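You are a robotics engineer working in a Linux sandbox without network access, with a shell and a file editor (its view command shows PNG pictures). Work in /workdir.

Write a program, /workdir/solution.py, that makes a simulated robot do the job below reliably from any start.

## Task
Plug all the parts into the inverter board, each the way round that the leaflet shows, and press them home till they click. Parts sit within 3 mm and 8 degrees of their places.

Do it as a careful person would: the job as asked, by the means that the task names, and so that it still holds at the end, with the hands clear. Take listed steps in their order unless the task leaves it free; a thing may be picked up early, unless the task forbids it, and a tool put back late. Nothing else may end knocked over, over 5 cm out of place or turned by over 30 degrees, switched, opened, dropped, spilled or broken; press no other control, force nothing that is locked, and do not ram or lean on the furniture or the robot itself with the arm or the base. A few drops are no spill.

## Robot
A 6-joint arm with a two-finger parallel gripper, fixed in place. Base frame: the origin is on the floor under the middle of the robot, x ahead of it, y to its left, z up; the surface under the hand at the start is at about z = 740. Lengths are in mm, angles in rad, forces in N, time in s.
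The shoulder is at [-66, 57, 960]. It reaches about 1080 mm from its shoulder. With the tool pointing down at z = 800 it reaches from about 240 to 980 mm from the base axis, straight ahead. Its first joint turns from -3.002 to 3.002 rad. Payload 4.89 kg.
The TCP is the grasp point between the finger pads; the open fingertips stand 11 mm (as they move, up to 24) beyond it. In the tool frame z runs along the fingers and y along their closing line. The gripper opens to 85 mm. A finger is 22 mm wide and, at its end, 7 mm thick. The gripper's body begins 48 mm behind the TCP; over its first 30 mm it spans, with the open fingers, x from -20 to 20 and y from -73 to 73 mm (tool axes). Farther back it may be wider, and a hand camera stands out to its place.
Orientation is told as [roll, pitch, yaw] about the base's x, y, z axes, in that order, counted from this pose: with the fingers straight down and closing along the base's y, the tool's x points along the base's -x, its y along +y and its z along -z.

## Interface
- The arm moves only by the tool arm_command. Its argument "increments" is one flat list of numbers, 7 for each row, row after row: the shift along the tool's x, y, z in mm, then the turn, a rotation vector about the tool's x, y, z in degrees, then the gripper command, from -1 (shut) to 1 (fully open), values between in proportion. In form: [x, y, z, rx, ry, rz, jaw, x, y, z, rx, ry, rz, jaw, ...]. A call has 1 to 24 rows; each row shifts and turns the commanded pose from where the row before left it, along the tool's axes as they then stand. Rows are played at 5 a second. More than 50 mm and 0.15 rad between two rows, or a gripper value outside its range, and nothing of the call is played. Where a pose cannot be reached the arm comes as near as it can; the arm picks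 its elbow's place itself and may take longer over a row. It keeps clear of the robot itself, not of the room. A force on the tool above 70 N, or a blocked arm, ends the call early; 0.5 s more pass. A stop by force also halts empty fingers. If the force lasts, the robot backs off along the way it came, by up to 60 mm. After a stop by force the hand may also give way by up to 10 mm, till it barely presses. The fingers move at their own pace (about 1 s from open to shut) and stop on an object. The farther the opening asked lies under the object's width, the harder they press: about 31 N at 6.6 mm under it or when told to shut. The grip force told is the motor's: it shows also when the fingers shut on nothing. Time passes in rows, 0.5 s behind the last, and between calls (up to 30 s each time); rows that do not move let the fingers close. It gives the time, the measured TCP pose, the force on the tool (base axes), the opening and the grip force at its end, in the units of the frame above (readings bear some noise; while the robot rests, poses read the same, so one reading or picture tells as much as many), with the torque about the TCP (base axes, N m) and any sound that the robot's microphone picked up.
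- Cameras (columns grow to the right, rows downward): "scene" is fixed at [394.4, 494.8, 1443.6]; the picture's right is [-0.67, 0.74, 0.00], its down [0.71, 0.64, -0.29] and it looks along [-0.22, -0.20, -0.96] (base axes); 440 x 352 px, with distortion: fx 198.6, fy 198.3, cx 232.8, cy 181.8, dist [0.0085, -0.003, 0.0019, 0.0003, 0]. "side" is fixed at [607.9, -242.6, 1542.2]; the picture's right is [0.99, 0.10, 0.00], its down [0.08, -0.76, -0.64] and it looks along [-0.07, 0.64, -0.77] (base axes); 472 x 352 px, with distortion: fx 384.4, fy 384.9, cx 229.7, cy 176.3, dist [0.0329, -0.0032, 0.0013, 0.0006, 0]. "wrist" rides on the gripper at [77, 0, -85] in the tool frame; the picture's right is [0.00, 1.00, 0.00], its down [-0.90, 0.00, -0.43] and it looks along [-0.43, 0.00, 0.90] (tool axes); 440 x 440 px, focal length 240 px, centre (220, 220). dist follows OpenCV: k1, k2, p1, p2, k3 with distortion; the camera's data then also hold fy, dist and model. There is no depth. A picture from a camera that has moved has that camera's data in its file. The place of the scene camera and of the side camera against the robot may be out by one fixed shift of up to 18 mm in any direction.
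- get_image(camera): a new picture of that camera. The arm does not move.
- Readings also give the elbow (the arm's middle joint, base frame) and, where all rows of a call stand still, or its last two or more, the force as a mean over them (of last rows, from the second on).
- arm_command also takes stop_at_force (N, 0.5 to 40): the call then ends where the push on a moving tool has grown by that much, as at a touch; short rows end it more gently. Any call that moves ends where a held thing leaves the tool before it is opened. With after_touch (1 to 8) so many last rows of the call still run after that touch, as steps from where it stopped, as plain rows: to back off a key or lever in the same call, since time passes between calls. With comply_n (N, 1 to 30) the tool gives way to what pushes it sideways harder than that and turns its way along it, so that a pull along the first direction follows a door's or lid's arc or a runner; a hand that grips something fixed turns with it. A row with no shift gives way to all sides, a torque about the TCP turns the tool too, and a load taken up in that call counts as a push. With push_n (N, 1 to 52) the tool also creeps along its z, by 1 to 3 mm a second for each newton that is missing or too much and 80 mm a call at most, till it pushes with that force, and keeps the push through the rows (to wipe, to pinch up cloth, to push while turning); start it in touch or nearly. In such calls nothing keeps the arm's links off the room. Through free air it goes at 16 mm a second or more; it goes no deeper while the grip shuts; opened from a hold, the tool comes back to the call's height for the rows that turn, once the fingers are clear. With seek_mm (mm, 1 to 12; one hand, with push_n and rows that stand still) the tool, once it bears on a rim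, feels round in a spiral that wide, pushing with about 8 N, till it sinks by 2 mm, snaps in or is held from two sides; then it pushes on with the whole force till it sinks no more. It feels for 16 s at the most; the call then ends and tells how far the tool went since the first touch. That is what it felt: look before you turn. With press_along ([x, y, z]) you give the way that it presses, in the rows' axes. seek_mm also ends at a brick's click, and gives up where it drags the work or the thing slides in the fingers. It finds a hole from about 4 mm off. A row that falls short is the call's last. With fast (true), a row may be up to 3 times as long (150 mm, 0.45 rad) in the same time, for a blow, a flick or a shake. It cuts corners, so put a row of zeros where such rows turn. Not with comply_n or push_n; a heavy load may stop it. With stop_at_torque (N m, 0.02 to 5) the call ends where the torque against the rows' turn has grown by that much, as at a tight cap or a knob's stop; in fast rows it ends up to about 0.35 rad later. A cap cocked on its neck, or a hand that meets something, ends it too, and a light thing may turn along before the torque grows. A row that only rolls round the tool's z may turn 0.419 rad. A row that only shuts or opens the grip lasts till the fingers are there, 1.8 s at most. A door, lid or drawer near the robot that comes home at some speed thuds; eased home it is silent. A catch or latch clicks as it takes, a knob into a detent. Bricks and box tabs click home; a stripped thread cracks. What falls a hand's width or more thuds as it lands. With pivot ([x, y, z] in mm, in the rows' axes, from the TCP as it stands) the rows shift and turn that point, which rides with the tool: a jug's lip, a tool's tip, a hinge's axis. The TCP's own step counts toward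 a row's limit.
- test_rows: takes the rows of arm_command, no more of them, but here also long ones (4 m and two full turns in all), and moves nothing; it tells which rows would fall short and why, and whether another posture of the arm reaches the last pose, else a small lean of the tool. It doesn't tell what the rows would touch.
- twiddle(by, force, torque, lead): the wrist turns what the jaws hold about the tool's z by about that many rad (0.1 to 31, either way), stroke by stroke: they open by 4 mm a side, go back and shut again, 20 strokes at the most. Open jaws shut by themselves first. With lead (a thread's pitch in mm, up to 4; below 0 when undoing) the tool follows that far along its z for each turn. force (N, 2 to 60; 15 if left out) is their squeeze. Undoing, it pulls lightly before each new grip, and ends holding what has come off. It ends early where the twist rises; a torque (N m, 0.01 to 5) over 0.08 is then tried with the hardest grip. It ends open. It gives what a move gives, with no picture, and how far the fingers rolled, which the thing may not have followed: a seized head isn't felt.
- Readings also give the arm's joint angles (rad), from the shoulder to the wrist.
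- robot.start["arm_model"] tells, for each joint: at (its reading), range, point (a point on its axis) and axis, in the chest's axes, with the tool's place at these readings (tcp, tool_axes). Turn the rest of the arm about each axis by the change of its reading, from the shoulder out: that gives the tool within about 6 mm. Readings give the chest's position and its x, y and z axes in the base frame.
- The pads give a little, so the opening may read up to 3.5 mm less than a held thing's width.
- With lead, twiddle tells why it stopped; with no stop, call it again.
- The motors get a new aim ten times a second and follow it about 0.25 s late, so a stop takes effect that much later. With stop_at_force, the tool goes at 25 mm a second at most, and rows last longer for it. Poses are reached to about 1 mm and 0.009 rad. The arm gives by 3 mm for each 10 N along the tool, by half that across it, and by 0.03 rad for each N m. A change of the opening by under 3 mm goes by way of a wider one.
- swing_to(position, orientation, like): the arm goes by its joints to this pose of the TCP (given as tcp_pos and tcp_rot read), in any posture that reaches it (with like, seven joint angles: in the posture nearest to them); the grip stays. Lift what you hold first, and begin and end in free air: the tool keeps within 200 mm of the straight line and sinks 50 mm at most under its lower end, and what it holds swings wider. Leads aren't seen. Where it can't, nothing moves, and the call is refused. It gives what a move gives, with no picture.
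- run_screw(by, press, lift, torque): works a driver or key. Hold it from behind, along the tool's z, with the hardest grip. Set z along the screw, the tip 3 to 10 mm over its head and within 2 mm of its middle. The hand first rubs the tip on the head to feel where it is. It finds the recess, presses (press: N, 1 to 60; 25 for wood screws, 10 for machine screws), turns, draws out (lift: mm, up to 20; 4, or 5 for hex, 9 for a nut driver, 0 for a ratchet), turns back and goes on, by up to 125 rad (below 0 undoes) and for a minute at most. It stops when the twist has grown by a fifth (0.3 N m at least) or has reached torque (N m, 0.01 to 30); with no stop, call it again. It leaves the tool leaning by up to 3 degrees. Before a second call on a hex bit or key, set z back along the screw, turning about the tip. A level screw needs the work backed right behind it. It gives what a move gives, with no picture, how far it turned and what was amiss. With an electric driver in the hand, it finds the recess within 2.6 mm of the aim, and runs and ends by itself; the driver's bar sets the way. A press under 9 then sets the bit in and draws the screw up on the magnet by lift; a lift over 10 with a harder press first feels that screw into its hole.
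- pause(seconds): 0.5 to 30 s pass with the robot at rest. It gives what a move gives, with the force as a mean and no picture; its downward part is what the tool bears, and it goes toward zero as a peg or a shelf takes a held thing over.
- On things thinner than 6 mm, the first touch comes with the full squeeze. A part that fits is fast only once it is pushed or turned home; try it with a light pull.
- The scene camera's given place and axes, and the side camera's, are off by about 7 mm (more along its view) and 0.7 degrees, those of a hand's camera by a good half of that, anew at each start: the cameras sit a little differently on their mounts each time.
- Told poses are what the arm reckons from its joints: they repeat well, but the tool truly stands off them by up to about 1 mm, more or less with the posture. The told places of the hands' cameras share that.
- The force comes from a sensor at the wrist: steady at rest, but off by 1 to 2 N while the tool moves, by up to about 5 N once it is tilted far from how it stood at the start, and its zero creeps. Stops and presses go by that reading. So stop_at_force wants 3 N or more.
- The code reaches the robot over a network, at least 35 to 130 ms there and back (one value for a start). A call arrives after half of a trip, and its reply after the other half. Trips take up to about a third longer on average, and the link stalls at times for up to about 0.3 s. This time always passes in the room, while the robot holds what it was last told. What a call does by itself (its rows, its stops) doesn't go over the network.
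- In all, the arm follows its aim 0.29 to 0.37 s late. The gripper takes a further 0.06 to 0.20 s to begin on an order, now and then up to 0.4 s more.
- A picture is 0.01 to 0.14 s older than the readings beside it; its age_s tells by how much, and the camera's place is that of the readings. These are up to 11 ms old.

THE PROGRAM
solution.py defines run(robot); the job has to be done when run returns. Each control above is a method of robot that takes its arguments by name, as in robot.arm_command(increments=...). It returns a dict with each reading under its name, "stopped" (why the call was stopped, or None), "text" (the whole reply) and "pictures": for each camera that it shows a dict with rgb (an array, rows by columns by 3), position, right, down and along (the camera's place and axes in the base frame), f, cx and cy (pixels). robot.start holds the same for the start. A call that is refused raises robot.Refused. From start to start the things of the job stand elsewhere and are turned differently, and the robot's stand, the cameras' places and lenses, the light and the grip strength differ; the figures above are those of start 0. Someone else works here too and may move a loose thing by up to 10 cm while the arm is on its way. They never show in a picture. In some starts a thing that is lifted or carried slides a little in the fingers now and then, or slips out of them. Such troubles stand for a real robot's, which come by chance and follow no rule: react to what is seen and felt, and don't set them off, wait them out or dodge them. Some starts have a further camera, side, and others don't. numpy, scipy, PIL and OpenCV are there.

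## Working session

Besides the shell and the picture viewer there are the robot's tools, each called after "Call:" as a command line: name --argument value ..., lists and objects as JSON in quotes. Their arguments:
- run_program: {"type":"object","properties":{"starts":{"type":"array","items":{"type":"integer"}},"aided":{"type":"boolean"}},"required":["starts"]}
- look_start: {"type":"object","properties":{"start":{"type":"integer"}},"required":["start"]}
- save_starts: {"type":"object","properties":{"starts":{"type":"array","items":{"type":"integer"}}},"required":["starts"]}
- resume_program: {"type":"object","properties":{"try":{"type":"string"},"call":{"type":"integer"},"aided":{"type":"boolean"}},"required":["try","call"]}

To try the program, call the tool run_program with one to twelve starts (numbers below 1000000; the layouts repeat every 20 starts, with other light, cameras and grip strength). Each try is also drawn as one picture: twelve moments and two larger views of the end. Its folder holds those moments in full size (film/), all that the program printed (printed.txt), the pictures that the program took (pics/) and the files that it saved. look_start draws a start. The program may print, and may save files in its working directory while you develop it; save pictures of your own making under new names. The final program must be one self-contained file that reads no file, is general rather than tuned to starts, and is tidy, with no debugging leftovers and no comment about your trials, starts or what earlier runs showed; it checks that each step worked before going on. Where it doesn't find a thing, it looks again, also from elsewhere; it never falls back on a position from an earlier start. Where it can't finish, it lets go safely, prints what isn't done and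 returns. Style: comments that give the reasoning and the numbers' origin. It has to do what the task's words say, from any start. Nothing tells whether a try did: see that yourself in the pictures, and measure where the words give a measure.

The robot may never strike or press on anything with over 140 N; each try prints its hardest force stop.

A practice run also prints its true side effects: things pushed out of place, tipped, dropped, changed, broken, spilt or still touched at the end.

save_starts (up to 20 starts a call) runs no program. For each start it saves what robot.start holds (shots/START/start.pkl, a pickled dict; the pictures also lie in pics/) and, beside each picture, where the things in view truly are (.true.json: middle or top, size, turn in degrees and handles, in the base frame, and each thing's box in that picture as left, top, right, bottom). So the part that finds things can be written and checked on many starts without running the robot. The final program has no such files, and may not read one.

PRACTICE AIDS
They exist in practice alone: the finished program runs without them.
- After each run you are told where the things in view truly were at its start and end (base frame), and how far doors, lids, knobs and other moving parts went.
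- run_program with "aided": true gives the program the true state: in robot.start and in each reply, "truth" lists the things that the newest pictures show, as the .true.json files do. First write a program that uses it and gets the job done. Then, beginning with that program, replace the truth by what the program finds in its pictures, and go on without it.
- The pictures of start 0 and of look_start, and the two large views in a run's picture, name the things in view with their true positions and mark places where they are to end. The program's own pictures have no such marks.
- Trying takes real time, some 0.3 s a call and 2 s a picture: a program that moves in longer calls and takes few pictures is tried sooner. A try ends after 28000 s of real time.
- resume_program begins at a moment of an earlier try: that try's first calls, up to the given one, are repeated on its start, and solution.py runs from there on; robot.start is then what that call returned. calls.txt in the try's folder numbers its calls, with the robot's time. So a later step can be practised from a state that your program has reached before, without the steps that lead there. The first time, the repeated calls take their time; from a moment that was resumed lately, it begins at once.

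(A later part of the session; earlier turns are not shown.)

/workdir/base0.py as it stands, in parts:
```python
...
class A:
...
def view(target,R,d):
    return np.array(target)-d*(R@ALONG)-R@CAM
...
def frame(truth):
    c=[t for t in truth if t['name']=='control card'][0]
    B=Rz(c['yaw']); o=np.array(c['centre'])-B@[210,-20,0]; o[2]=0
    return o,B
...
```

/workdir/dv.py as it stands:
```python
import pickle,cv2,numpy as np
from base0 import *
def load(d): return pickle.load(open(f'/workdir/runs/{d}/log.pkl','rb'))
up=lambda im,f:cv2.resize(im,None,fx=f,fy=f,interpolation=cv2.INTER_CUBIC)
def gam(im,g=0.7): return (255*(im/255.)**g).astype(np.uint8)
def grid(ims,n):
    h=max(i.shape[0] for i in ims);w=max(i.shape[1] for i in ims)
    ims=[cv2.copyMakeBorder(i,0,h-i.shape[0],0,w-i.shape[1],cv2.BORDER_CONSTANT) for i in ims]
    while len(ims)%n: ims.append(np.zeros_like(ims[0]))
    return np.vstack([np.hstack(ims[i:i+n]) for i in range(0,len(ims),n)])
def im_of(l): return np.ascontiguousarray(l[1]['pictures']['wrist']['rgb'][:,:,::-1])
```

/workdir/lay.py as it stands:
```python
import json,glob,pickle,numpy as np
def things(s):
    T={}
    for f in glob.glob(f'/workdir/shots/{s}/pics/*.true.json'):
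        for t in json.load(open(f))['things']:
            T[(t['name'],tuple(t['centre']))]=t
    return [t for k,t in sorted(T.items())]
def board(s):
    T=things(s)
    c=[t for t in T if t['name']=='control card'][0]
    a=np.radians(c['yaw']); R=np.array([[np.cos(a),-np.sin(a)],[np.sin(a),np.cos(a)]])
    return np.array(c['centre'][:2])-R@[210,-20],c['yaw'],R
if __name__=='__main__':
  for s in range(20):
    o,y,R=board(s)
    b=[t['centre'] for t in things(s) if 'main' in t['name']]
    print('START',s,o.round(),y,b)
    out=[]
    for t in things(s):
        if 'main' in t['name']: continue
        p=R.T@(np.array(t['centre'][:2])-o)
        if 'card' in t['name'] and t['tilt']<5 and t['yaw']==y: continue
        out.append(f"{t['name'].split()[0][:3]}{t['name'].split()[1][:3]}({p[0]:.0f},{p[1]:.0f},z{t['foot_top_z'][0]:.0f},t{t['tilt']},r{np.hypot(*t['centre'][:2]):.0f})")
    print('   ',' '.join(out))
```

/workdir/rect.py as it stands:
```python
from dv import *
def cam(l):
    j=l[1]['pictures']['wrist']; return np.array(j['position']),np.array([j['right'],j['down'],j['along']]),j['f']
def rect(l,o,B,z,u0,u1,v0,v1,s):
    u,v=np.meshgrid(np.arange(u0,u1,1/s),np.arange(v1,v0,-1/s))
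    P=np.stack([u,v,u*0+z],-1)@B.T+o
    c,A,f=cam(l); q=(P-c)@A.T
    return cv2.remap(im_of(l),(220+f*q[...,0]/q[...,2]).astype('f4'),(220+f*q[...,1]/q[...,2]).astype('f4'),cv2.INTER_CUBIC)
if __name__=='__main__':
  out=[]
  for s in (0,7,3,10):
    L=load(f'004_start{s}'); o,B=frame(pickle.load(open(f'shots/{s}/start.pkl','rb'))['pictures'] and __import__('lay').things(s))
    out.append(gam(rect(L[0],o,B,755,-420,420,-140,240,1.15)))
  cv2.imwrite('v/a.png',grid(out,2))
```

View /workdir/v/a.png

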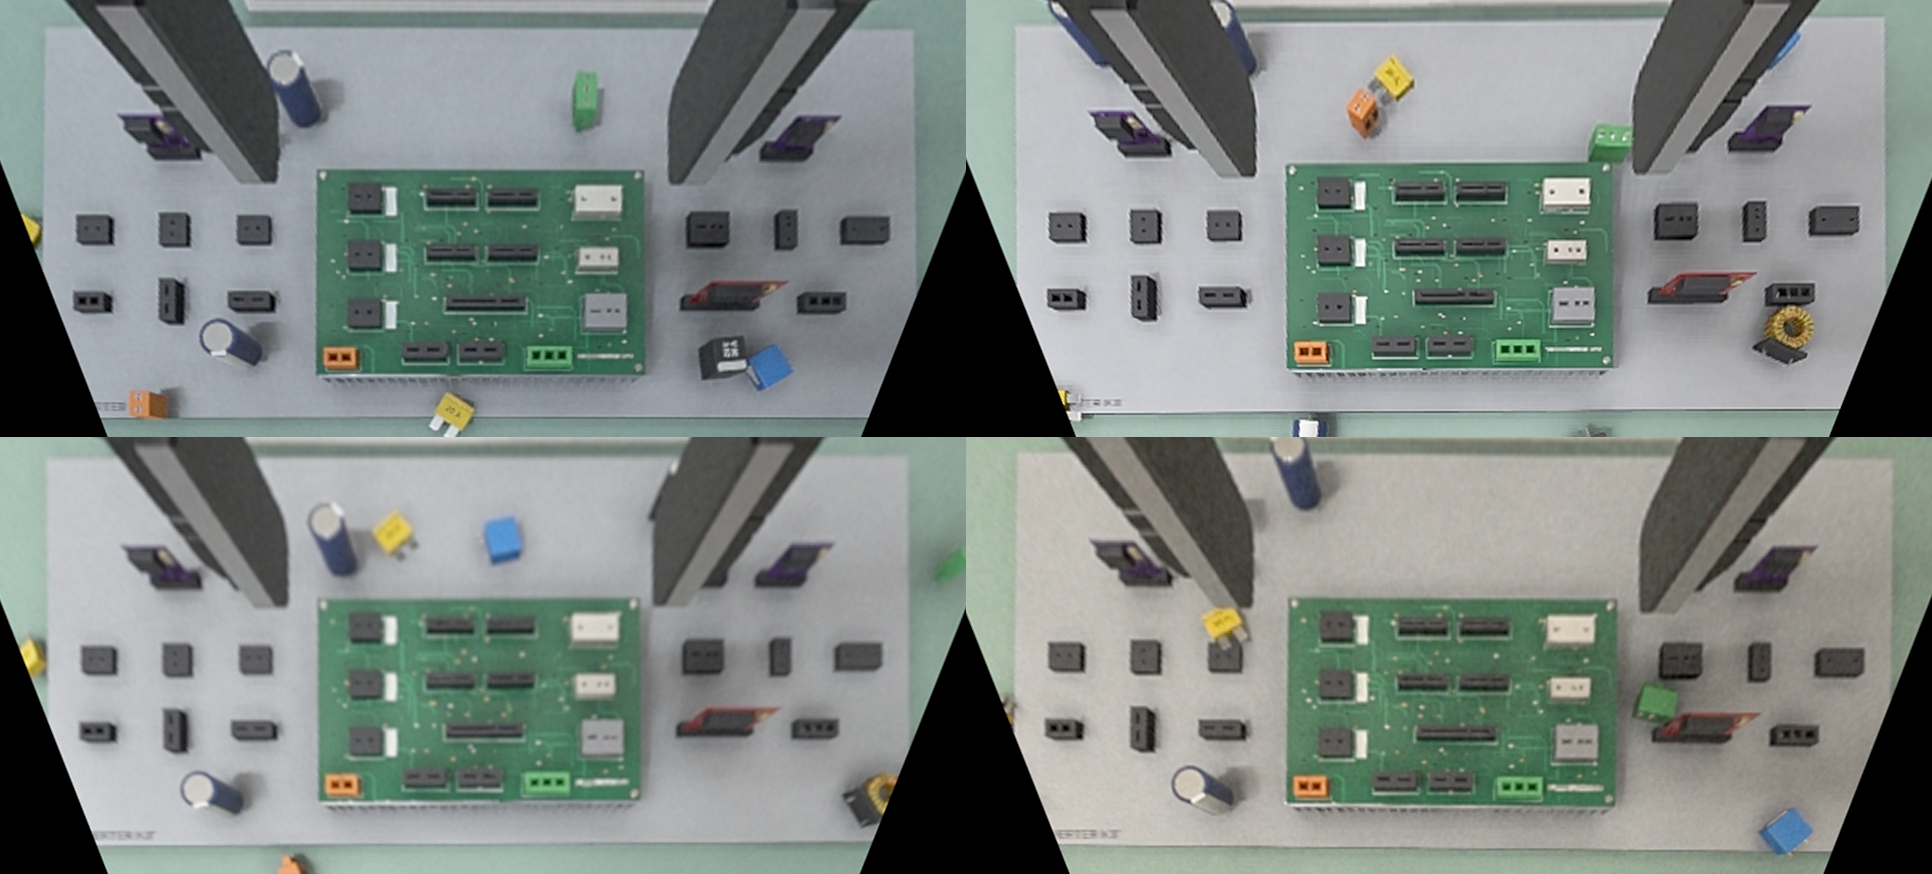

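```bash
mkdir -p /workdir/src; cd /workdir; cat > src/a_geometry.py <<'E'
import itertools

import cv2
import numpy as np
from scipy.spatial import ConvexHull
from scipy.spatial.transform import Rotation

# ======================================================================================
# Poses: 4 x 4 matrices, lengths in mm
# ======================================================================================

X, Y, Z = np.eye(3)
TOOL_DOWN = np.diag([-1.0, 1.0, -1.0])  # the tool's axes at roll = pitch = yaw = 0


def unit(v):
    v = np.asarray(v, float)
    return v / np.maximum(np.linalg.norm(v, axis=-1, keepdims=True), 1e-12)


def turn(axis, degrees):
    return cv2.Rodrigues(unit(axis) * np.radians(degrees))[0]


def pose(R=None, p=(0, 0, 0)):
    T = np.eye(4)
    if R is not None:
        T[:3, :3] = R
    T[:3, 3] = p
    return T


def inverse(T):
    return pose(T[:3, :3].T, -T[:3, :3].T @ T[:3, 3])


def place(T, points):
    return np.asarray(points, float) @ T[:3, :3].T + T[:3, 3]


def shifted(T, by):
    return pose(T[:3, :3], T[:3, 3] + by)


def rotvec(R):
    return Rotation.from_matrix(R).as_rotvec()


def twisted(T, twist, about):
    """T shifted by twist[:3] and turned by the rotation vector twist[3:] about a point."""
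    R = cv2.Rodrigues(np.array(twist[3:6], float))[0]
    return pose(R, about - R @ about + twist[:3]) @ T


def twist_between(A, B, point=(0, 0, 0)):
    """Shift of a point that rides on A, and the rotation vector, which take A to B."""
    return np.r_[place(B, point) - place(A, point), rotvec(B[:3, :3] @ A[:3, :3].T)]


def apart(A, B, point=(0, 0, 0)):
    """How far two poses differ: mm at the given point, and degrees."""
    twist = twist_between(A, B, point)
    return np.linalg.norm(twist[:3]), np.degrees(np.linalg.norm(twist[3:]))


def between(A, B, share, point=(0, 0, 0)):
    return twisted(A, share * twist_between(A, B, point), place(A, point))


def heading(v):
    return np.degrees(np.arctan2(v[1], v[0]))


def level(degrees):
    return np.array([np.cos(np.radians(degrees)), np.sin(np.radians(degrees)), 0.0])

E
cat > src/b_shapes.py <<'E'
# ======================================================================================
# Shapes: every thing is a set of convex prisms with flat marks on them
# ======================================================================================

# Axes in which a prism's outline is drawn, for each direction in which it is drawn out.
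PRISM_AXES = {"z": np.array([X, Y, Z]), "y": np.array([X, Z, Y]), "x": np.array([Y, Z, X])}


class Prism:
    """A convex outline drawn out from lo to hi along an axis.

    bevel is the radius of its rounded edges; a smooth prism stands for a cylinder. With
    facing (+1 or -1) it is only a mark on a face that looks that way along the axis.
    """

    def __init__(self, outline, lo, hi, paint, axis="z", bevel=0.0, smooth=False, facing=0):
        outline = np.array(outline, float)
        if cv2.contourArea(outline.astype(np.float32), oriented=True) < 0:
            outline = outline[::-1]
        self.outline, self.lo, self.hi, self.paint = outline, lo, hi, paint
        self.axes, self.bevel, self.smooth, self.facing = PRISM_AXES[axis], bevel, smooth, facing
        self.sides = np.roll(outline, -1, 0) - outline
        self.outward = unit(self.sides[:, ::-1] * [1, -1])
        self.corners = np.r_[self.lift(outline, lo), self.lift(outline, hi)]
        self.normals = np.r_[self.lift(self.outward, 0), [-self.axes[2], self.axes[2]]]
        self.offsets = np.r_[(self.outward * outline).sum(1), -lo, hi]

    def lift(self, flat, height):
        return np.c_[flat, np.broadcast_to(height, len(flat))] @ self.axes

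    def edges(self, spacing):
        """Rows of: point, direction, the two faces' normals, bevel, smooth, length stood for."""
        rows = []

        def add(a, b, n1, n2, smooth=False):
            length = np.linalg.norm(b - a)
            count = max(1, int(length / spacing + 0.37))
            for s in (np.arange(count) + 0.5) / count:
                rows.append(np.r_[a + s * (b - a), (b - a) / length, n1, n2, self.bevel, smooth,
                                  length / count])

        n = len(self.outline)
        low, high, up = self.corners[:n], self.corners[n:], self.axes[2]
        for i in range(n):
            j = (i + 1) % n
            if self.facing:
                add(high[i], high[j], self.facing * up, self.facing * up)
            else:
                add(low[i], low[j], self.normals[i], -up)
                add(high[i], high[j], self.normals[i], up)
                add(low[j], high[j], self.normals[i], self.normals[j], self.smooth)
        return np.array(rows)

    def skin(self, spacing):
        """Rows of: a point of the surface, its normal, the area that it stands for."""
        def steps(a, b):
            count = max(1, int(abs(b - a) / spacing + 0.6))
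            return a + (b - a) * (np.arange(count) + 0.5) / count

        low, high = self.outline.min(0), self.outline.max(0)
        grid = np.array(list(itertools.product(steps(low[0], high[0]), steps(low[1], high[1]))))
        grid = grid[(grid @ self.outward.T <= self.offsets[:-2] + 1e-6).all(1)]
        area = cv2.contourArea(self.outline.astype(np.float32))
        patches = [(self.lift(grid, height), sign * self.axes[2], area)
                   for sign, height in ((-1, self.lo), (1, self.hi))
                   if self.facing in (0, sign) and len(grid)]
        if not self.facing:
            for corner, side, normal in zip(self.outline, self.sides, self.normals):
                length = np.linalg.norm(side)
                s, h = np.meshgrid(steps(0, length) / length, steps(self.lo, self.hi))
                patches.append((self.lift(corner + s.reshape(-1, 1) * side, h.ravel()), normal,
                                length * (self.hi - self.lo)))
        return np.vstack([np.c_[points, np.tile(np.r_[normal, area / len(points)], (len(points), 1))]
                          for points, normal, area in patches])


def rectangle(a, b):
    return [(a[0], b[0]), (a[1], b[0]), (a[1], b[1]), (a[0], b[1])]


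def span(width, middle=0.0):
    return middle - width / 2, middle + width / 2


def circle(radius, a=0.0, b=0.0, count=8):
    angles = (np.arange(count) + 0.5) * 2 * np.pi / count
    # The corners lie as far outside the true circle as the sides' middles lie inside it.
    radius = radius * 2 / (1 + np.cos(np.pi / count))
    return np.c_[a + radius * np.cos(angles), b + radius * np.sin(angles)]


def box(x, y, z, paint, bevel=0.0):
    return Prism(rectangle(x, y), z[0], z[1], paint, bevel=bevel)


def mark(outline, height, paint, axis="z", facing=1):
    return Prism(outline, height, height, paint, axis, facing=facing)


class Shape:
    """Prisms in one frame, with points along their edges and on their skins."""

    def __init__(self, prisms, spacing=2.0, with_skin=True):
        self.prisms = prisms
        self.solids = [p for p in prisms if not p.facing]
        self.corners = np.vstack([p.corners for p in self.solids])
        self.normals = np.vstack([p.normals for p in self.solids])
        self.offsets = np.concatenate([p.offsets for p in self.solids])
        self.first_face = np.cumsum([0] + [len(p.offsets) for p in self.solids[:-1]])
        self.middle = (self.corners.min(0) + self.corners.max(0)) / 2
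        self.radius = np.linalg.norm(self.corners - self.middle, axis=1).max()
        edges = np.vstack([p.edges(spacing) for p in prisms])
        # An edge that is sunk in another prism never shows.
        outside = edges[:, :3] + 0.1 * (edges[:, 6:9] + edges[:, 9:12])
        self.edges = edges[self.gap(outside) > -0.05]
        if with_skin:
            self.cover_with_skin(spacing)

    def cover_with_skin(self, spacing):
        skins, paints = [], []
        for i, prism in enumerate(self.prisms):
            skin = prism.skin(spacing * (0.6 if prism.facing else 1))
            bare = self.gap(skin[:, :3] + 0.3 * skin[:, 3:6]) > 0
            for later in self.prisms[i + 1:]:
                if later.facing:
                    outside = (skin[:, :3] @ later.normals.T - later.offsets).max(1)
                    bare &= (outside > 0.25) | (skin[:, 3:6] @ later.axes[2] * later.facing < 0.5)
            skins.append(skin[bare])
            paints += [prism.paint] * bare.sum()
        self.skin, self.paints = np.vstack(skins), np.array(paints)

    def gap(self, points):
        """Distance of points from the shape (negative inside; an underestimate off its edges)."""
        heights = points @ self.normals.T - self.offsets
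        return np.maximum.reduceat(heights, self.first_face, axis=1).min(1)

    def hides(self, points, eye):
        """Which of the points the shape hides from an eye; all in the shape's frame."""
        start = (points @ self.normals.T - self.offsets).astype(np.float32)
        rate = (self.normals @ eye - self.offsets).astype(np.float32) - start
        rate[np.abs(rate) < 1e-6] = 1e-6
        crossing = -start / rate
        enter = np.maximum.reduceat(np.where(rate < 0, crossing, 0), self.first_face, axis=1)
        leave = np.minimum.reduceat(np.where(rate > 0, crossing, 1), self.first_face, axis=1)
        return (leave > np.maximum(enter, 0) + 1e-3).any(1)

E
cat > rect2.py <<'E'
from rect import *
import lay
L=load('004_start7'); o,B=frame(lay.things(7))
ls=[l for l in L if l[0]=='board']
im=gam(rect(ls[1],o,B,789,-150,150,-100,100,6),0.6)
for u in range(-140,150,20):
    cv2.line(im,((u+150)*6,0),((u+150)*6,1200),(0,255,255),1); cv2.putText(im,str(u),((u+150)*6+2,14),0,0.5,(0,0,255),1)
for v in range(-80,100,20):
    cv2.line(im,(0,(100-v)*6),(1800,(100-v)*6),(0,255,255),1); cv2.putText(im,str(v),(2,(100-v)*6-2),0,0.5,(0,0,255),1)
cv2.imwrite('v/a.png',im)
E
python3 rect2.py
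```

```text
(no output)
```

View /workdir/v/a.png

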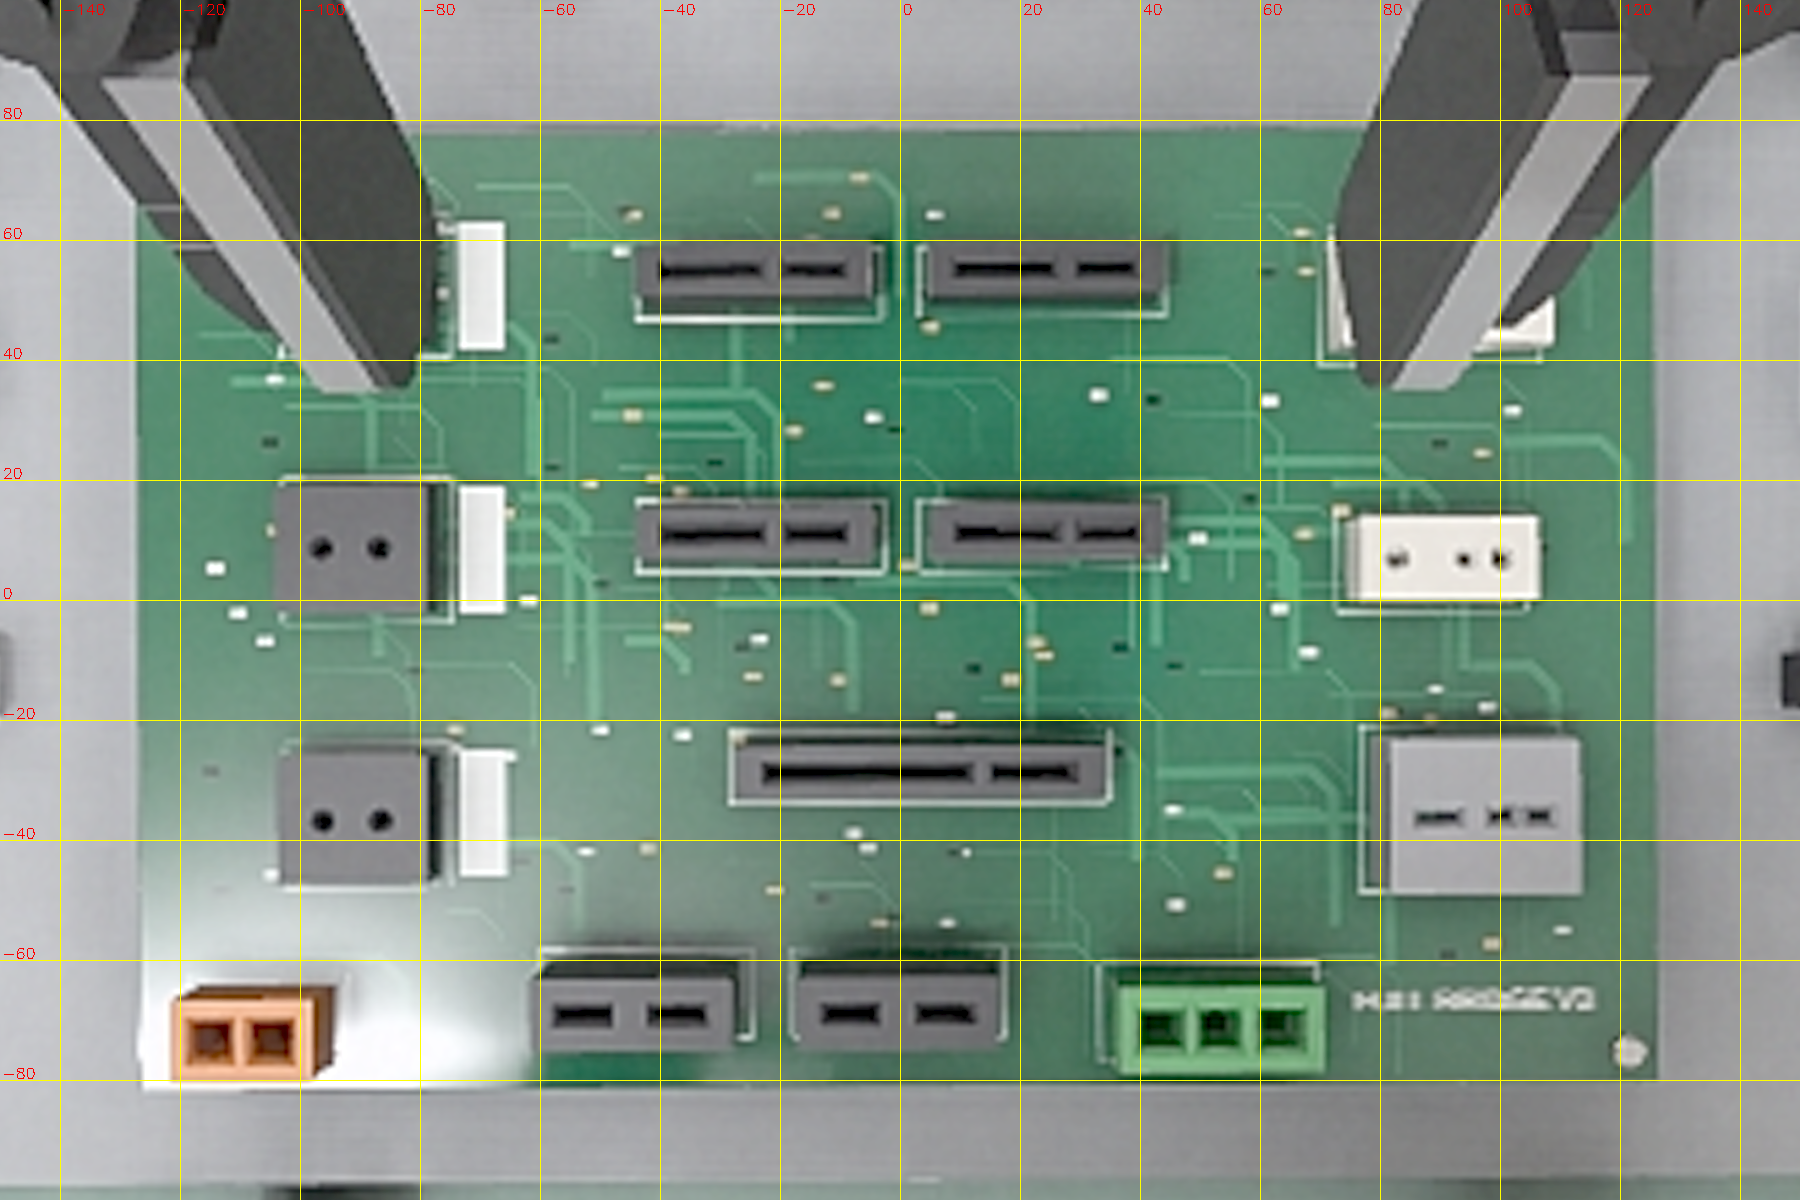

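```bash
cd /workdir; cat > src/d_edges.py <<'E'
# ======================================================================================
# Fitting a shape's edges to pictures
# ======================================================================================

def sample(image, pixels):
    """Bilinear look-up of an image at an array (rows, columns, 2) of pixel positions."""
    return cv2.remap(image, pixels.astype(np.float32), None, cv2.INTER_LINEAR,
                     borderMode=cv2.BORDER_REPLICATE)


def visible_edges(view, shape, T, others=()):
    """The edge points of a shape at T that a view shows: world points, directions, mask."""
    e = shape.edges
    eye = place(inverse(T), view.eye)
    ray = unit(eye - e[:, :3])
    front1, front2 = (e[:, 6:9] * ray).sum(1), (e[:, 9:12] * ray).sum(1)
    outline = (front1 > 0) != (front2 > 0)
    # A crease beside a face seen almost edge-on merges with that face's other edge.
    crease = (np.minimum(front1, front2) > 0.15) & (e[:, 13] == 0)
    index = np.flatnonzero(outline | crease)
    e, ray, outline = e[index], ray[index], outline[index]
    # A rounded edge is seen where the line of sight grazes it; a rounded crease at its middle.
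    both = e[:, 6:9] + e[:, 9:12]
    graze = unit(np.cross(e[:, 3:6], ray))
    graze *= np.sign((graze * both).sum(1))[:, None]
    bulge = np.where(outline[:, None], graze, unit(both))
    inward = both / (1 + (e[:, 6:9] * e[:, 9:12]).sum(1))[:, None]
    local = e[:, :3] + e[:, 12:13] * (bulge - inward)
    points = place(T, local)
    seen = view.shows(points) & ~shape.hides(e[:, :3] + 0.25 * bulge + 0.3 * ray, eye)
    seen &= ~view.hidden(points, others)
    return points[seen], e[seen, 3:6] @ T[:3, :3].T, index[seen]


def find_edges(view, points, directions, reach):
    """Looks across each predicted edge, up to reach pixels, for the step in colour.

    Returns how a shift of each point moves its edge in the picture (px per mm), how far off
    the step lies (px), and how clear it is (0 to 1).
    """
    pixels, rate = view.project(points), view.pixel_rate(points)
    along = unit(np.einsum("nij,nj->ni", rate, directions))
    across = along[:, ::-1] * [1, -1]
    offsets = np.arange(-reach - 1, reach + 1.01, 0.5)
    line = pixels[:, None] + offsets[:, None] * across[:, None]
    profile = sum(sample(view.tones, line + s * along[:, None]) for s in (-1.2, 0, 1.2)) / 3
    step = np.linalg.norm(profile[:, 2:] - profile[:, :-2], axis=2)
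    middle, offsets = step[:, 1:-1], offsets[2:-2]
    peak = (middle >= step[:, :-2]) & (middle > step[:, 2:])
    clear = middle ** 2 / (middle ** 2 + view.faint_step ** 2)
    merit = peak * clear * middle ** 0.25 * np.exp(-0.5 * (offsets / (0.75 * reach)) ** 2)
    best, rows = merit.argmax(1), np.arange(len(points))
    left, top, right = (step[rows, best + k] for k in range(3))
    fraction = 0.5 * (left - right) / np.minimum(left - 2 * top + right, -1e-6)
    off = offsets[best] + 0.5 * np.clip(fraction, -0.5, 0.5)
    return np.einsum("ni,nij->nj", across, rate), off, (peak * clear)[rows, best]

E
cat > devlib.py <<'E'
import glob,pickle,sys,os
for f in ['a_geometry','b_shapes','d_edges']: exec(open(f'/workdir/src/{f}.py').read())
import dv,lay
MOUNT=pose(np.array([[0,1,0],[-0.9028,0,-0.4300],[-0.4300,0,0.9028]]).T,[76.9,0,-83.6])
class DV:
    def __init__(s,j):
        R=Rotation.from_matrix(np.array([j['right'],j['down'],j['along']]).T).as_matrix()
        s.told=pose(R,j['position']); s.f=s.f0=j['f']; s.rgb=j['rgb']; s.set(np.eye(4))
        s.tones=cv2.GaussianBlur(np.sqrt(s.rgb.astype('f4')+8)*16,(0,0),0.6); s.faint_step=5.
    def set(s,fix,w=np.eye(4)):
        s.T=w@s.told@fix; s.eye=s.T[:3,3]; s.A=s.T[:3,:3].T
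    def project(s,P):
        q=(P-s.eye)@s.A.T; return 219.5+s.f*q[:,:2]/q[:,2:]
    def pixel_rate(s,P):
        q=(P-s.eye)@s.A.T; return s.f/q[:,2,None,None]*(s.A[None,:2]-(q[:,:2]/q[:,2:])[:,:,None]*s.A[2])
    def shows(s,P):
        q=(P-s.eye)@s.A.T; x=s.project(P); ok=(q[:,2]>30)&(x>4).all(1)&(x<435).all(1)
        i=np.clip(x,0,439).astype(int); return ok&~FM[i[:,1],i[:,0]]
    def hidden(s,P,others):
        h=np.zeros(len(P),bool)
        for sh,T in others: h|=sh.hides(place(inverse(T),P),place(inverse(T),s.eye))
        return h
FM=np.zeros((440,440),np.uint8)
pl=np.array([(0,320),(50,305),(80,270),(112,245),(145,245),(155,290),(120,365),(125,400),(160,375),(220,375),(220,440),(0,440)])
cv2.fillPoly(FM,[pl,pl*[-1,1]+[440,0]],1); FM=FM>0
def draw(v,items,f=4,roi=None,g=0.6):
    im=dv.gam(v.rgb[:,:,::-1],g); 
    x0,y0,x1,y1=roi or (0,0,440,440)
    x0=max(x0,0);y0=max(y0,0)
    im=dv.up(np.ascontiguousarray(im[y0:y1,x0:x1]),f)
    for sh,T in items:
        P,D,i=visible_edges(v,sh,T)
        for x in v.project(P): cv2.circle(im,tuple(np.round(((x+0.5-[x0,y0])*f-0.5)*8).astype(int)),7,(0,0,255),-1,cv2.LINE_AA,3)
    return im
def bundle(build,par,sets,free,reaches,percam=False,fitcam=True,fitf=False,damp=1.0,verbose=True):
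    """sets: list of dict(views,T,cam=dict(fix,f)); par dict"""
    for reach in reaches:
        sh=build(par); dP=[]
        for k in free:
            p=dict(par);p[k]+=1e-4; s2=build(p)
            dP.append((s2.edges[:,:3]-sh.edges[:,:3])/1e-4 if len(s2.edges)==len(sh.edges) else sh.edges[:,:3]*0)
        dP=np.array(dP).reshape(len(free),len(sh.edges),3)
        nv=sum(len(s['views']) for s in sets); n=len(free)+13*len(sets)+6*nv
        H=np.zeros((n,n));b=np.zeros(n);vi=0;rs=[]
        prior=np.ones(n)/damp**2
        for si,s in enumerate(sets):
            o=len(free)+13*si; T=s['T']; c=s['cam']
            prior[o:o+6]=[.01]*3+[10]*3; prior[o+6:o+12]=([.01]*3+[10]*3) if fitcam else 1e12; prior[o+12]=10 if fitf else 1e14
            for v in s['views']:
                ov=len(free)+13*len(sets)+6*vi; vi+=1
                pv=np.array([1/.3**2]*3+[1/.001**2]*3)*20 if percam else np.ones(6)*1e12
                prior[ov:ov+6]=pv
                if not hasattr(v,'w'): v.w=np.zeros(6)
                b[ov:ov+6]-=pv*v.w*percam
                v.f=v.f0*c['f']; v.set(c['fix'],twisted(np.eye(4),v.w,v.told[:3,3]))
                P,D,i=visible_edges(v,sh,T,s.get('others',()))
                if len(P)<5: continue
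                g,off,cl=find_edges(v,P,D,reach)
                w=cl/(1+(off/(0.25*reach))**2)**2*np.minimum(sh.edges[i,14],2)/2
                gc=g@v.A.T; q=(P-v.eye)@v.A.T
                J=np.c_[np.einsum('nj,knj->nk',g@T[:3,:3],dP[:,i]),g,np.cross(P-T[:3,3],g),-gc,-np.cross(q,gc),(gc[:,:2]*q[:,:2]).sum(1),-g,-np.cross(P-v.eye,g)]
                idx=np.r_[np.arange(len(free)),o+np.arange(13),ov+np.arange(6)]
                H[np.ix_(idx,idx)]+=J.T@(J*w[:,None]); b[idx]+=J.T@(w*off); rs.append(off[cl>0.7])
        d=np.linalg.solve(H+np.diag(prior),b); vi=0
        for k,x in zip(free,d): par[k]+=x
        for si,s in enumerate(sets):
            o=len(free)+13*si; s['T']=twisted(s['T'],d[o:o+6],s['T'][:3,3]); c=s['cam']
            c['fix']=c['fix']@twisted(np.eye(4),d[o+6:o+12],np.zeros(3)); c['f']*=1+d[o+12]
            for v in s['views']:
                ov=len(free)+13*len(sets)+6*vi; vi+=1; v.w=v.w+d[ov:ov+6]
        if verbose: print('reach',reach,'median |off|',np.median(np.abs(np.concatenate(rs))).round(3),len(np.concatenate(rs)))
    return par
def views_of(d,tags): return [DV(l[1]['pictures']['wrist']) for l in dv.load(d) if l[0] in tags]
E
cat > fitboard.py <<'E'
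from devlib import *
S=dict(c1=(-93,-36,25,23,37,'cap'),c2=(-93,10,25,23,37,'cap'),c3=(-93,56,25,23,37,'cap'),
 g1=(-24,12.5,40,10,36,'gate'),g2=(26,12.5,40,10,36,'gate'),g3=(-24,57,40,10,36,'gate'),g4=(26,57,40,10,36,'gate'),
 ct=(4,-28,63,10,36,'ctl'),re=(100,-35,32,26,39,'rel'),se=(94,8,31,15,37,'sen'),ch=(94,54,38,22,37,'cho'),
 f1=(-45,-68,34,12,42,'fus'),f2=(0,-68,34,12,42,'fus'),gr=(55,-71,35,14,39,'gre'),orr=(-110,-72,24,14,39,'ora'))
par=dict(pcb=27.,mx=-66-4.3+0.-5,)
par=dict(pcb=27.,m0=-78.,m1=-70.,mw=22.)
for k,(u,v,w,d,h,t) in S.items(): par.update({k+'u':u,k+'v':v,t+'w':w,t+'d':d,t+'h':h})
par={k:float(v) for k,v in par.items()}
def build(p):
    L=[box(span(270),span(170),(p['pcb']-1.6,p['pcb']),'pcb')]
    for k,(u,v,w,d,h,t) in S.items():
        L.append(box(span(p[t+'w'],p[k+'u']),span(p[t+'d'],p[k+'v']),(p['pcb']-1,p[t+'h']),'black'))
    for k in ('c1','c2','c3'): L.append(mark(rectangle((p['m0'],p['m1']),span(p['mw'],p[k+'v'])),p['pcb'],'white'))
    sh=Shape(L,3,with_skin=False); e=sh.edges
    sh.edges=e[(e[:,2]>p['pcb']-0.01)]
    return sh
if __name__=='__main__':
    sets=[]
    for s in (0,7,3,10):
        o,B=dv.frame(lay.things(s))
        sets.append(dict(views=views_of(f'004_start{s}',('board','boardc')),T=pose(B,o+[0,0,748]),cam=dict(fix=np.eye(4),f=1.)))
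    bundle(build,par,sets,[],[8,8,6,5,4])
    bundle(build,par,sets,list(par),[5,4,3,3,2.5,2,2,1.5],fitf=True)
    bundle(build,par,sets,list(par),[2,1.5,1.5,1.5],fitf=True,percam=True)
    print({k:round(float(v),2) for k,v in par.items()})
    for s in sets:
        print(s['T'][:3,3].round(2),np.degrees(rotvec(s['T'][:3,:3])).round(2),s['cam']['fix'][:3,3].round(2),np.degrees(rotvec(s['cam']['fix'][:3,:3])).round(2),round(s['cam']['f'],4),np.std([v.w for v in s['views']],0).round(4))
    pickle.dump((par,[(s['T'],s['cam']) for s in sets]),open('board.pkl','wb'))
    sh=build(par)
    cv2.imwrite('v/a.png',dv.grid([draw(sets[1]['views'][i],[(sh,sets[1]['T'])],2.2,(0,0,440,330)) for i in (2,9,12,15)],2))
E
time python3 fitboard.py
```

```text
reach 8 median |off| 1.695 38322
reach 8 median |off| 1.425 38614
reach 6 median |off| 1.049 37853
reach 5 median |off| 0.915 37259
reach 4 median |off| 0.797 36243
reach 5 median |off| 0.875 37659
reach 4 median |off| 0.643 36237
reach 3 median |off| 0.511 34714
reach 3 median |off| 0.49 35006
reach 2.5 median |off| 0.447 34185
reach 2 median |off| 0.412 32825
reach 2 median |off| 0.405 33248
reach 1.5 median |off| 0.37 31572
reach 2 median |off| 0.399 33420
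reach 1.5 median |off| 0.347 31672
reach 1.5 median |off| 0.345 31716
reach 1.5 median |off| 0.342 31751
{'pcb': 27.52, 'm0': -77.81, 'm1': -69.44, 'mw': 22.43, 'c1u': -93.46, 'c1v': -35.93, 'capw': 26.24, 'capd': 22.89, 'caph': 35.68, 'c2u': -93.6, 'c2v': 10.82, 'c3u': -93.5, 'c3v': 57.49, 'g1u': -24.03, 'g1v': 12.63, 'gatew': 40.11, 'gated': 10.39, 'gateh': 37.65, 'g2u': 25.9, 'g2v': 12.62, 'g3u': -24.01, 'g3v': 57.33, 'g4u': 25.83, 'g4v': 57.11, 'ctu': 4.06, 'ctv': -28.0, 'ctlw': 64.19, 'ctld': 9.19, 'ctlh': 37.77, 'reu': 100.05, 'rev': -36.05, 'relw': 32.33, 'reld': 26.37, 'relh': 37.99, 'seu': 94.31, 'sev': 7.79, 'senw': 31.19, 'send': 14.57, 'senh': 37.08, 'chu': 94.42, 'chv': 54.23, 'chow': 37.03, 'chod': 21.23, 'choh': 37.47, 'f1u': -44.97, 'f1v': -67.96, 'fusw': 34.03, 'fusd': 12.18, 'fush': 40.93, 'f2u': -0.07, 'f2v': -67.98, 'gru': 55.0, 'grv': -71.92, 'grew': 34.79, 'gred': 14.31, 'greh': 38.19, 'orru': -110.72, 'orrv': -72.6, 'oraw': 22.98, 'orad': 14.05, 'orah': 38.7}
[615.03 331.62 745.3 ] [ -0.28   0.1  -44.88] [-1.11 -0.18 -1.37] [-0.44 -0.26  0.05] 1.022 [0.017  0.0157 0.0081 0.     0.     0.    ]
[250.14 569.46 749.45] [-0.04 -0.02  0.05] [-1.78  0.9  -2.17] [0.15 0.06 0.33] 0.9966 [0.0262 0.0285 0.0141 0.0001 0.0001 0.    ]
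[ 570.15 -250.31  742.86] [-2.300e-01  4.000e-02 -9.005e+01] [-1.09 -0.89  4.65] [ 0.3  -0.25  0.2 ] 0.9853 [0.0094 0.0105 0.0074 0.     0.     0.    ]
[580.58 296.78 750.03] [ -0.06  -0.06 -44.97] [-1.39  0.14  0.2 ] [-0.01  0.29 -0.48] 0.9983 [0.023  0.0289 0.0204 0.0001 0.0001 0.    ]
real	0m24.463s
user	0m46.025s
sys	0m0.376s
```

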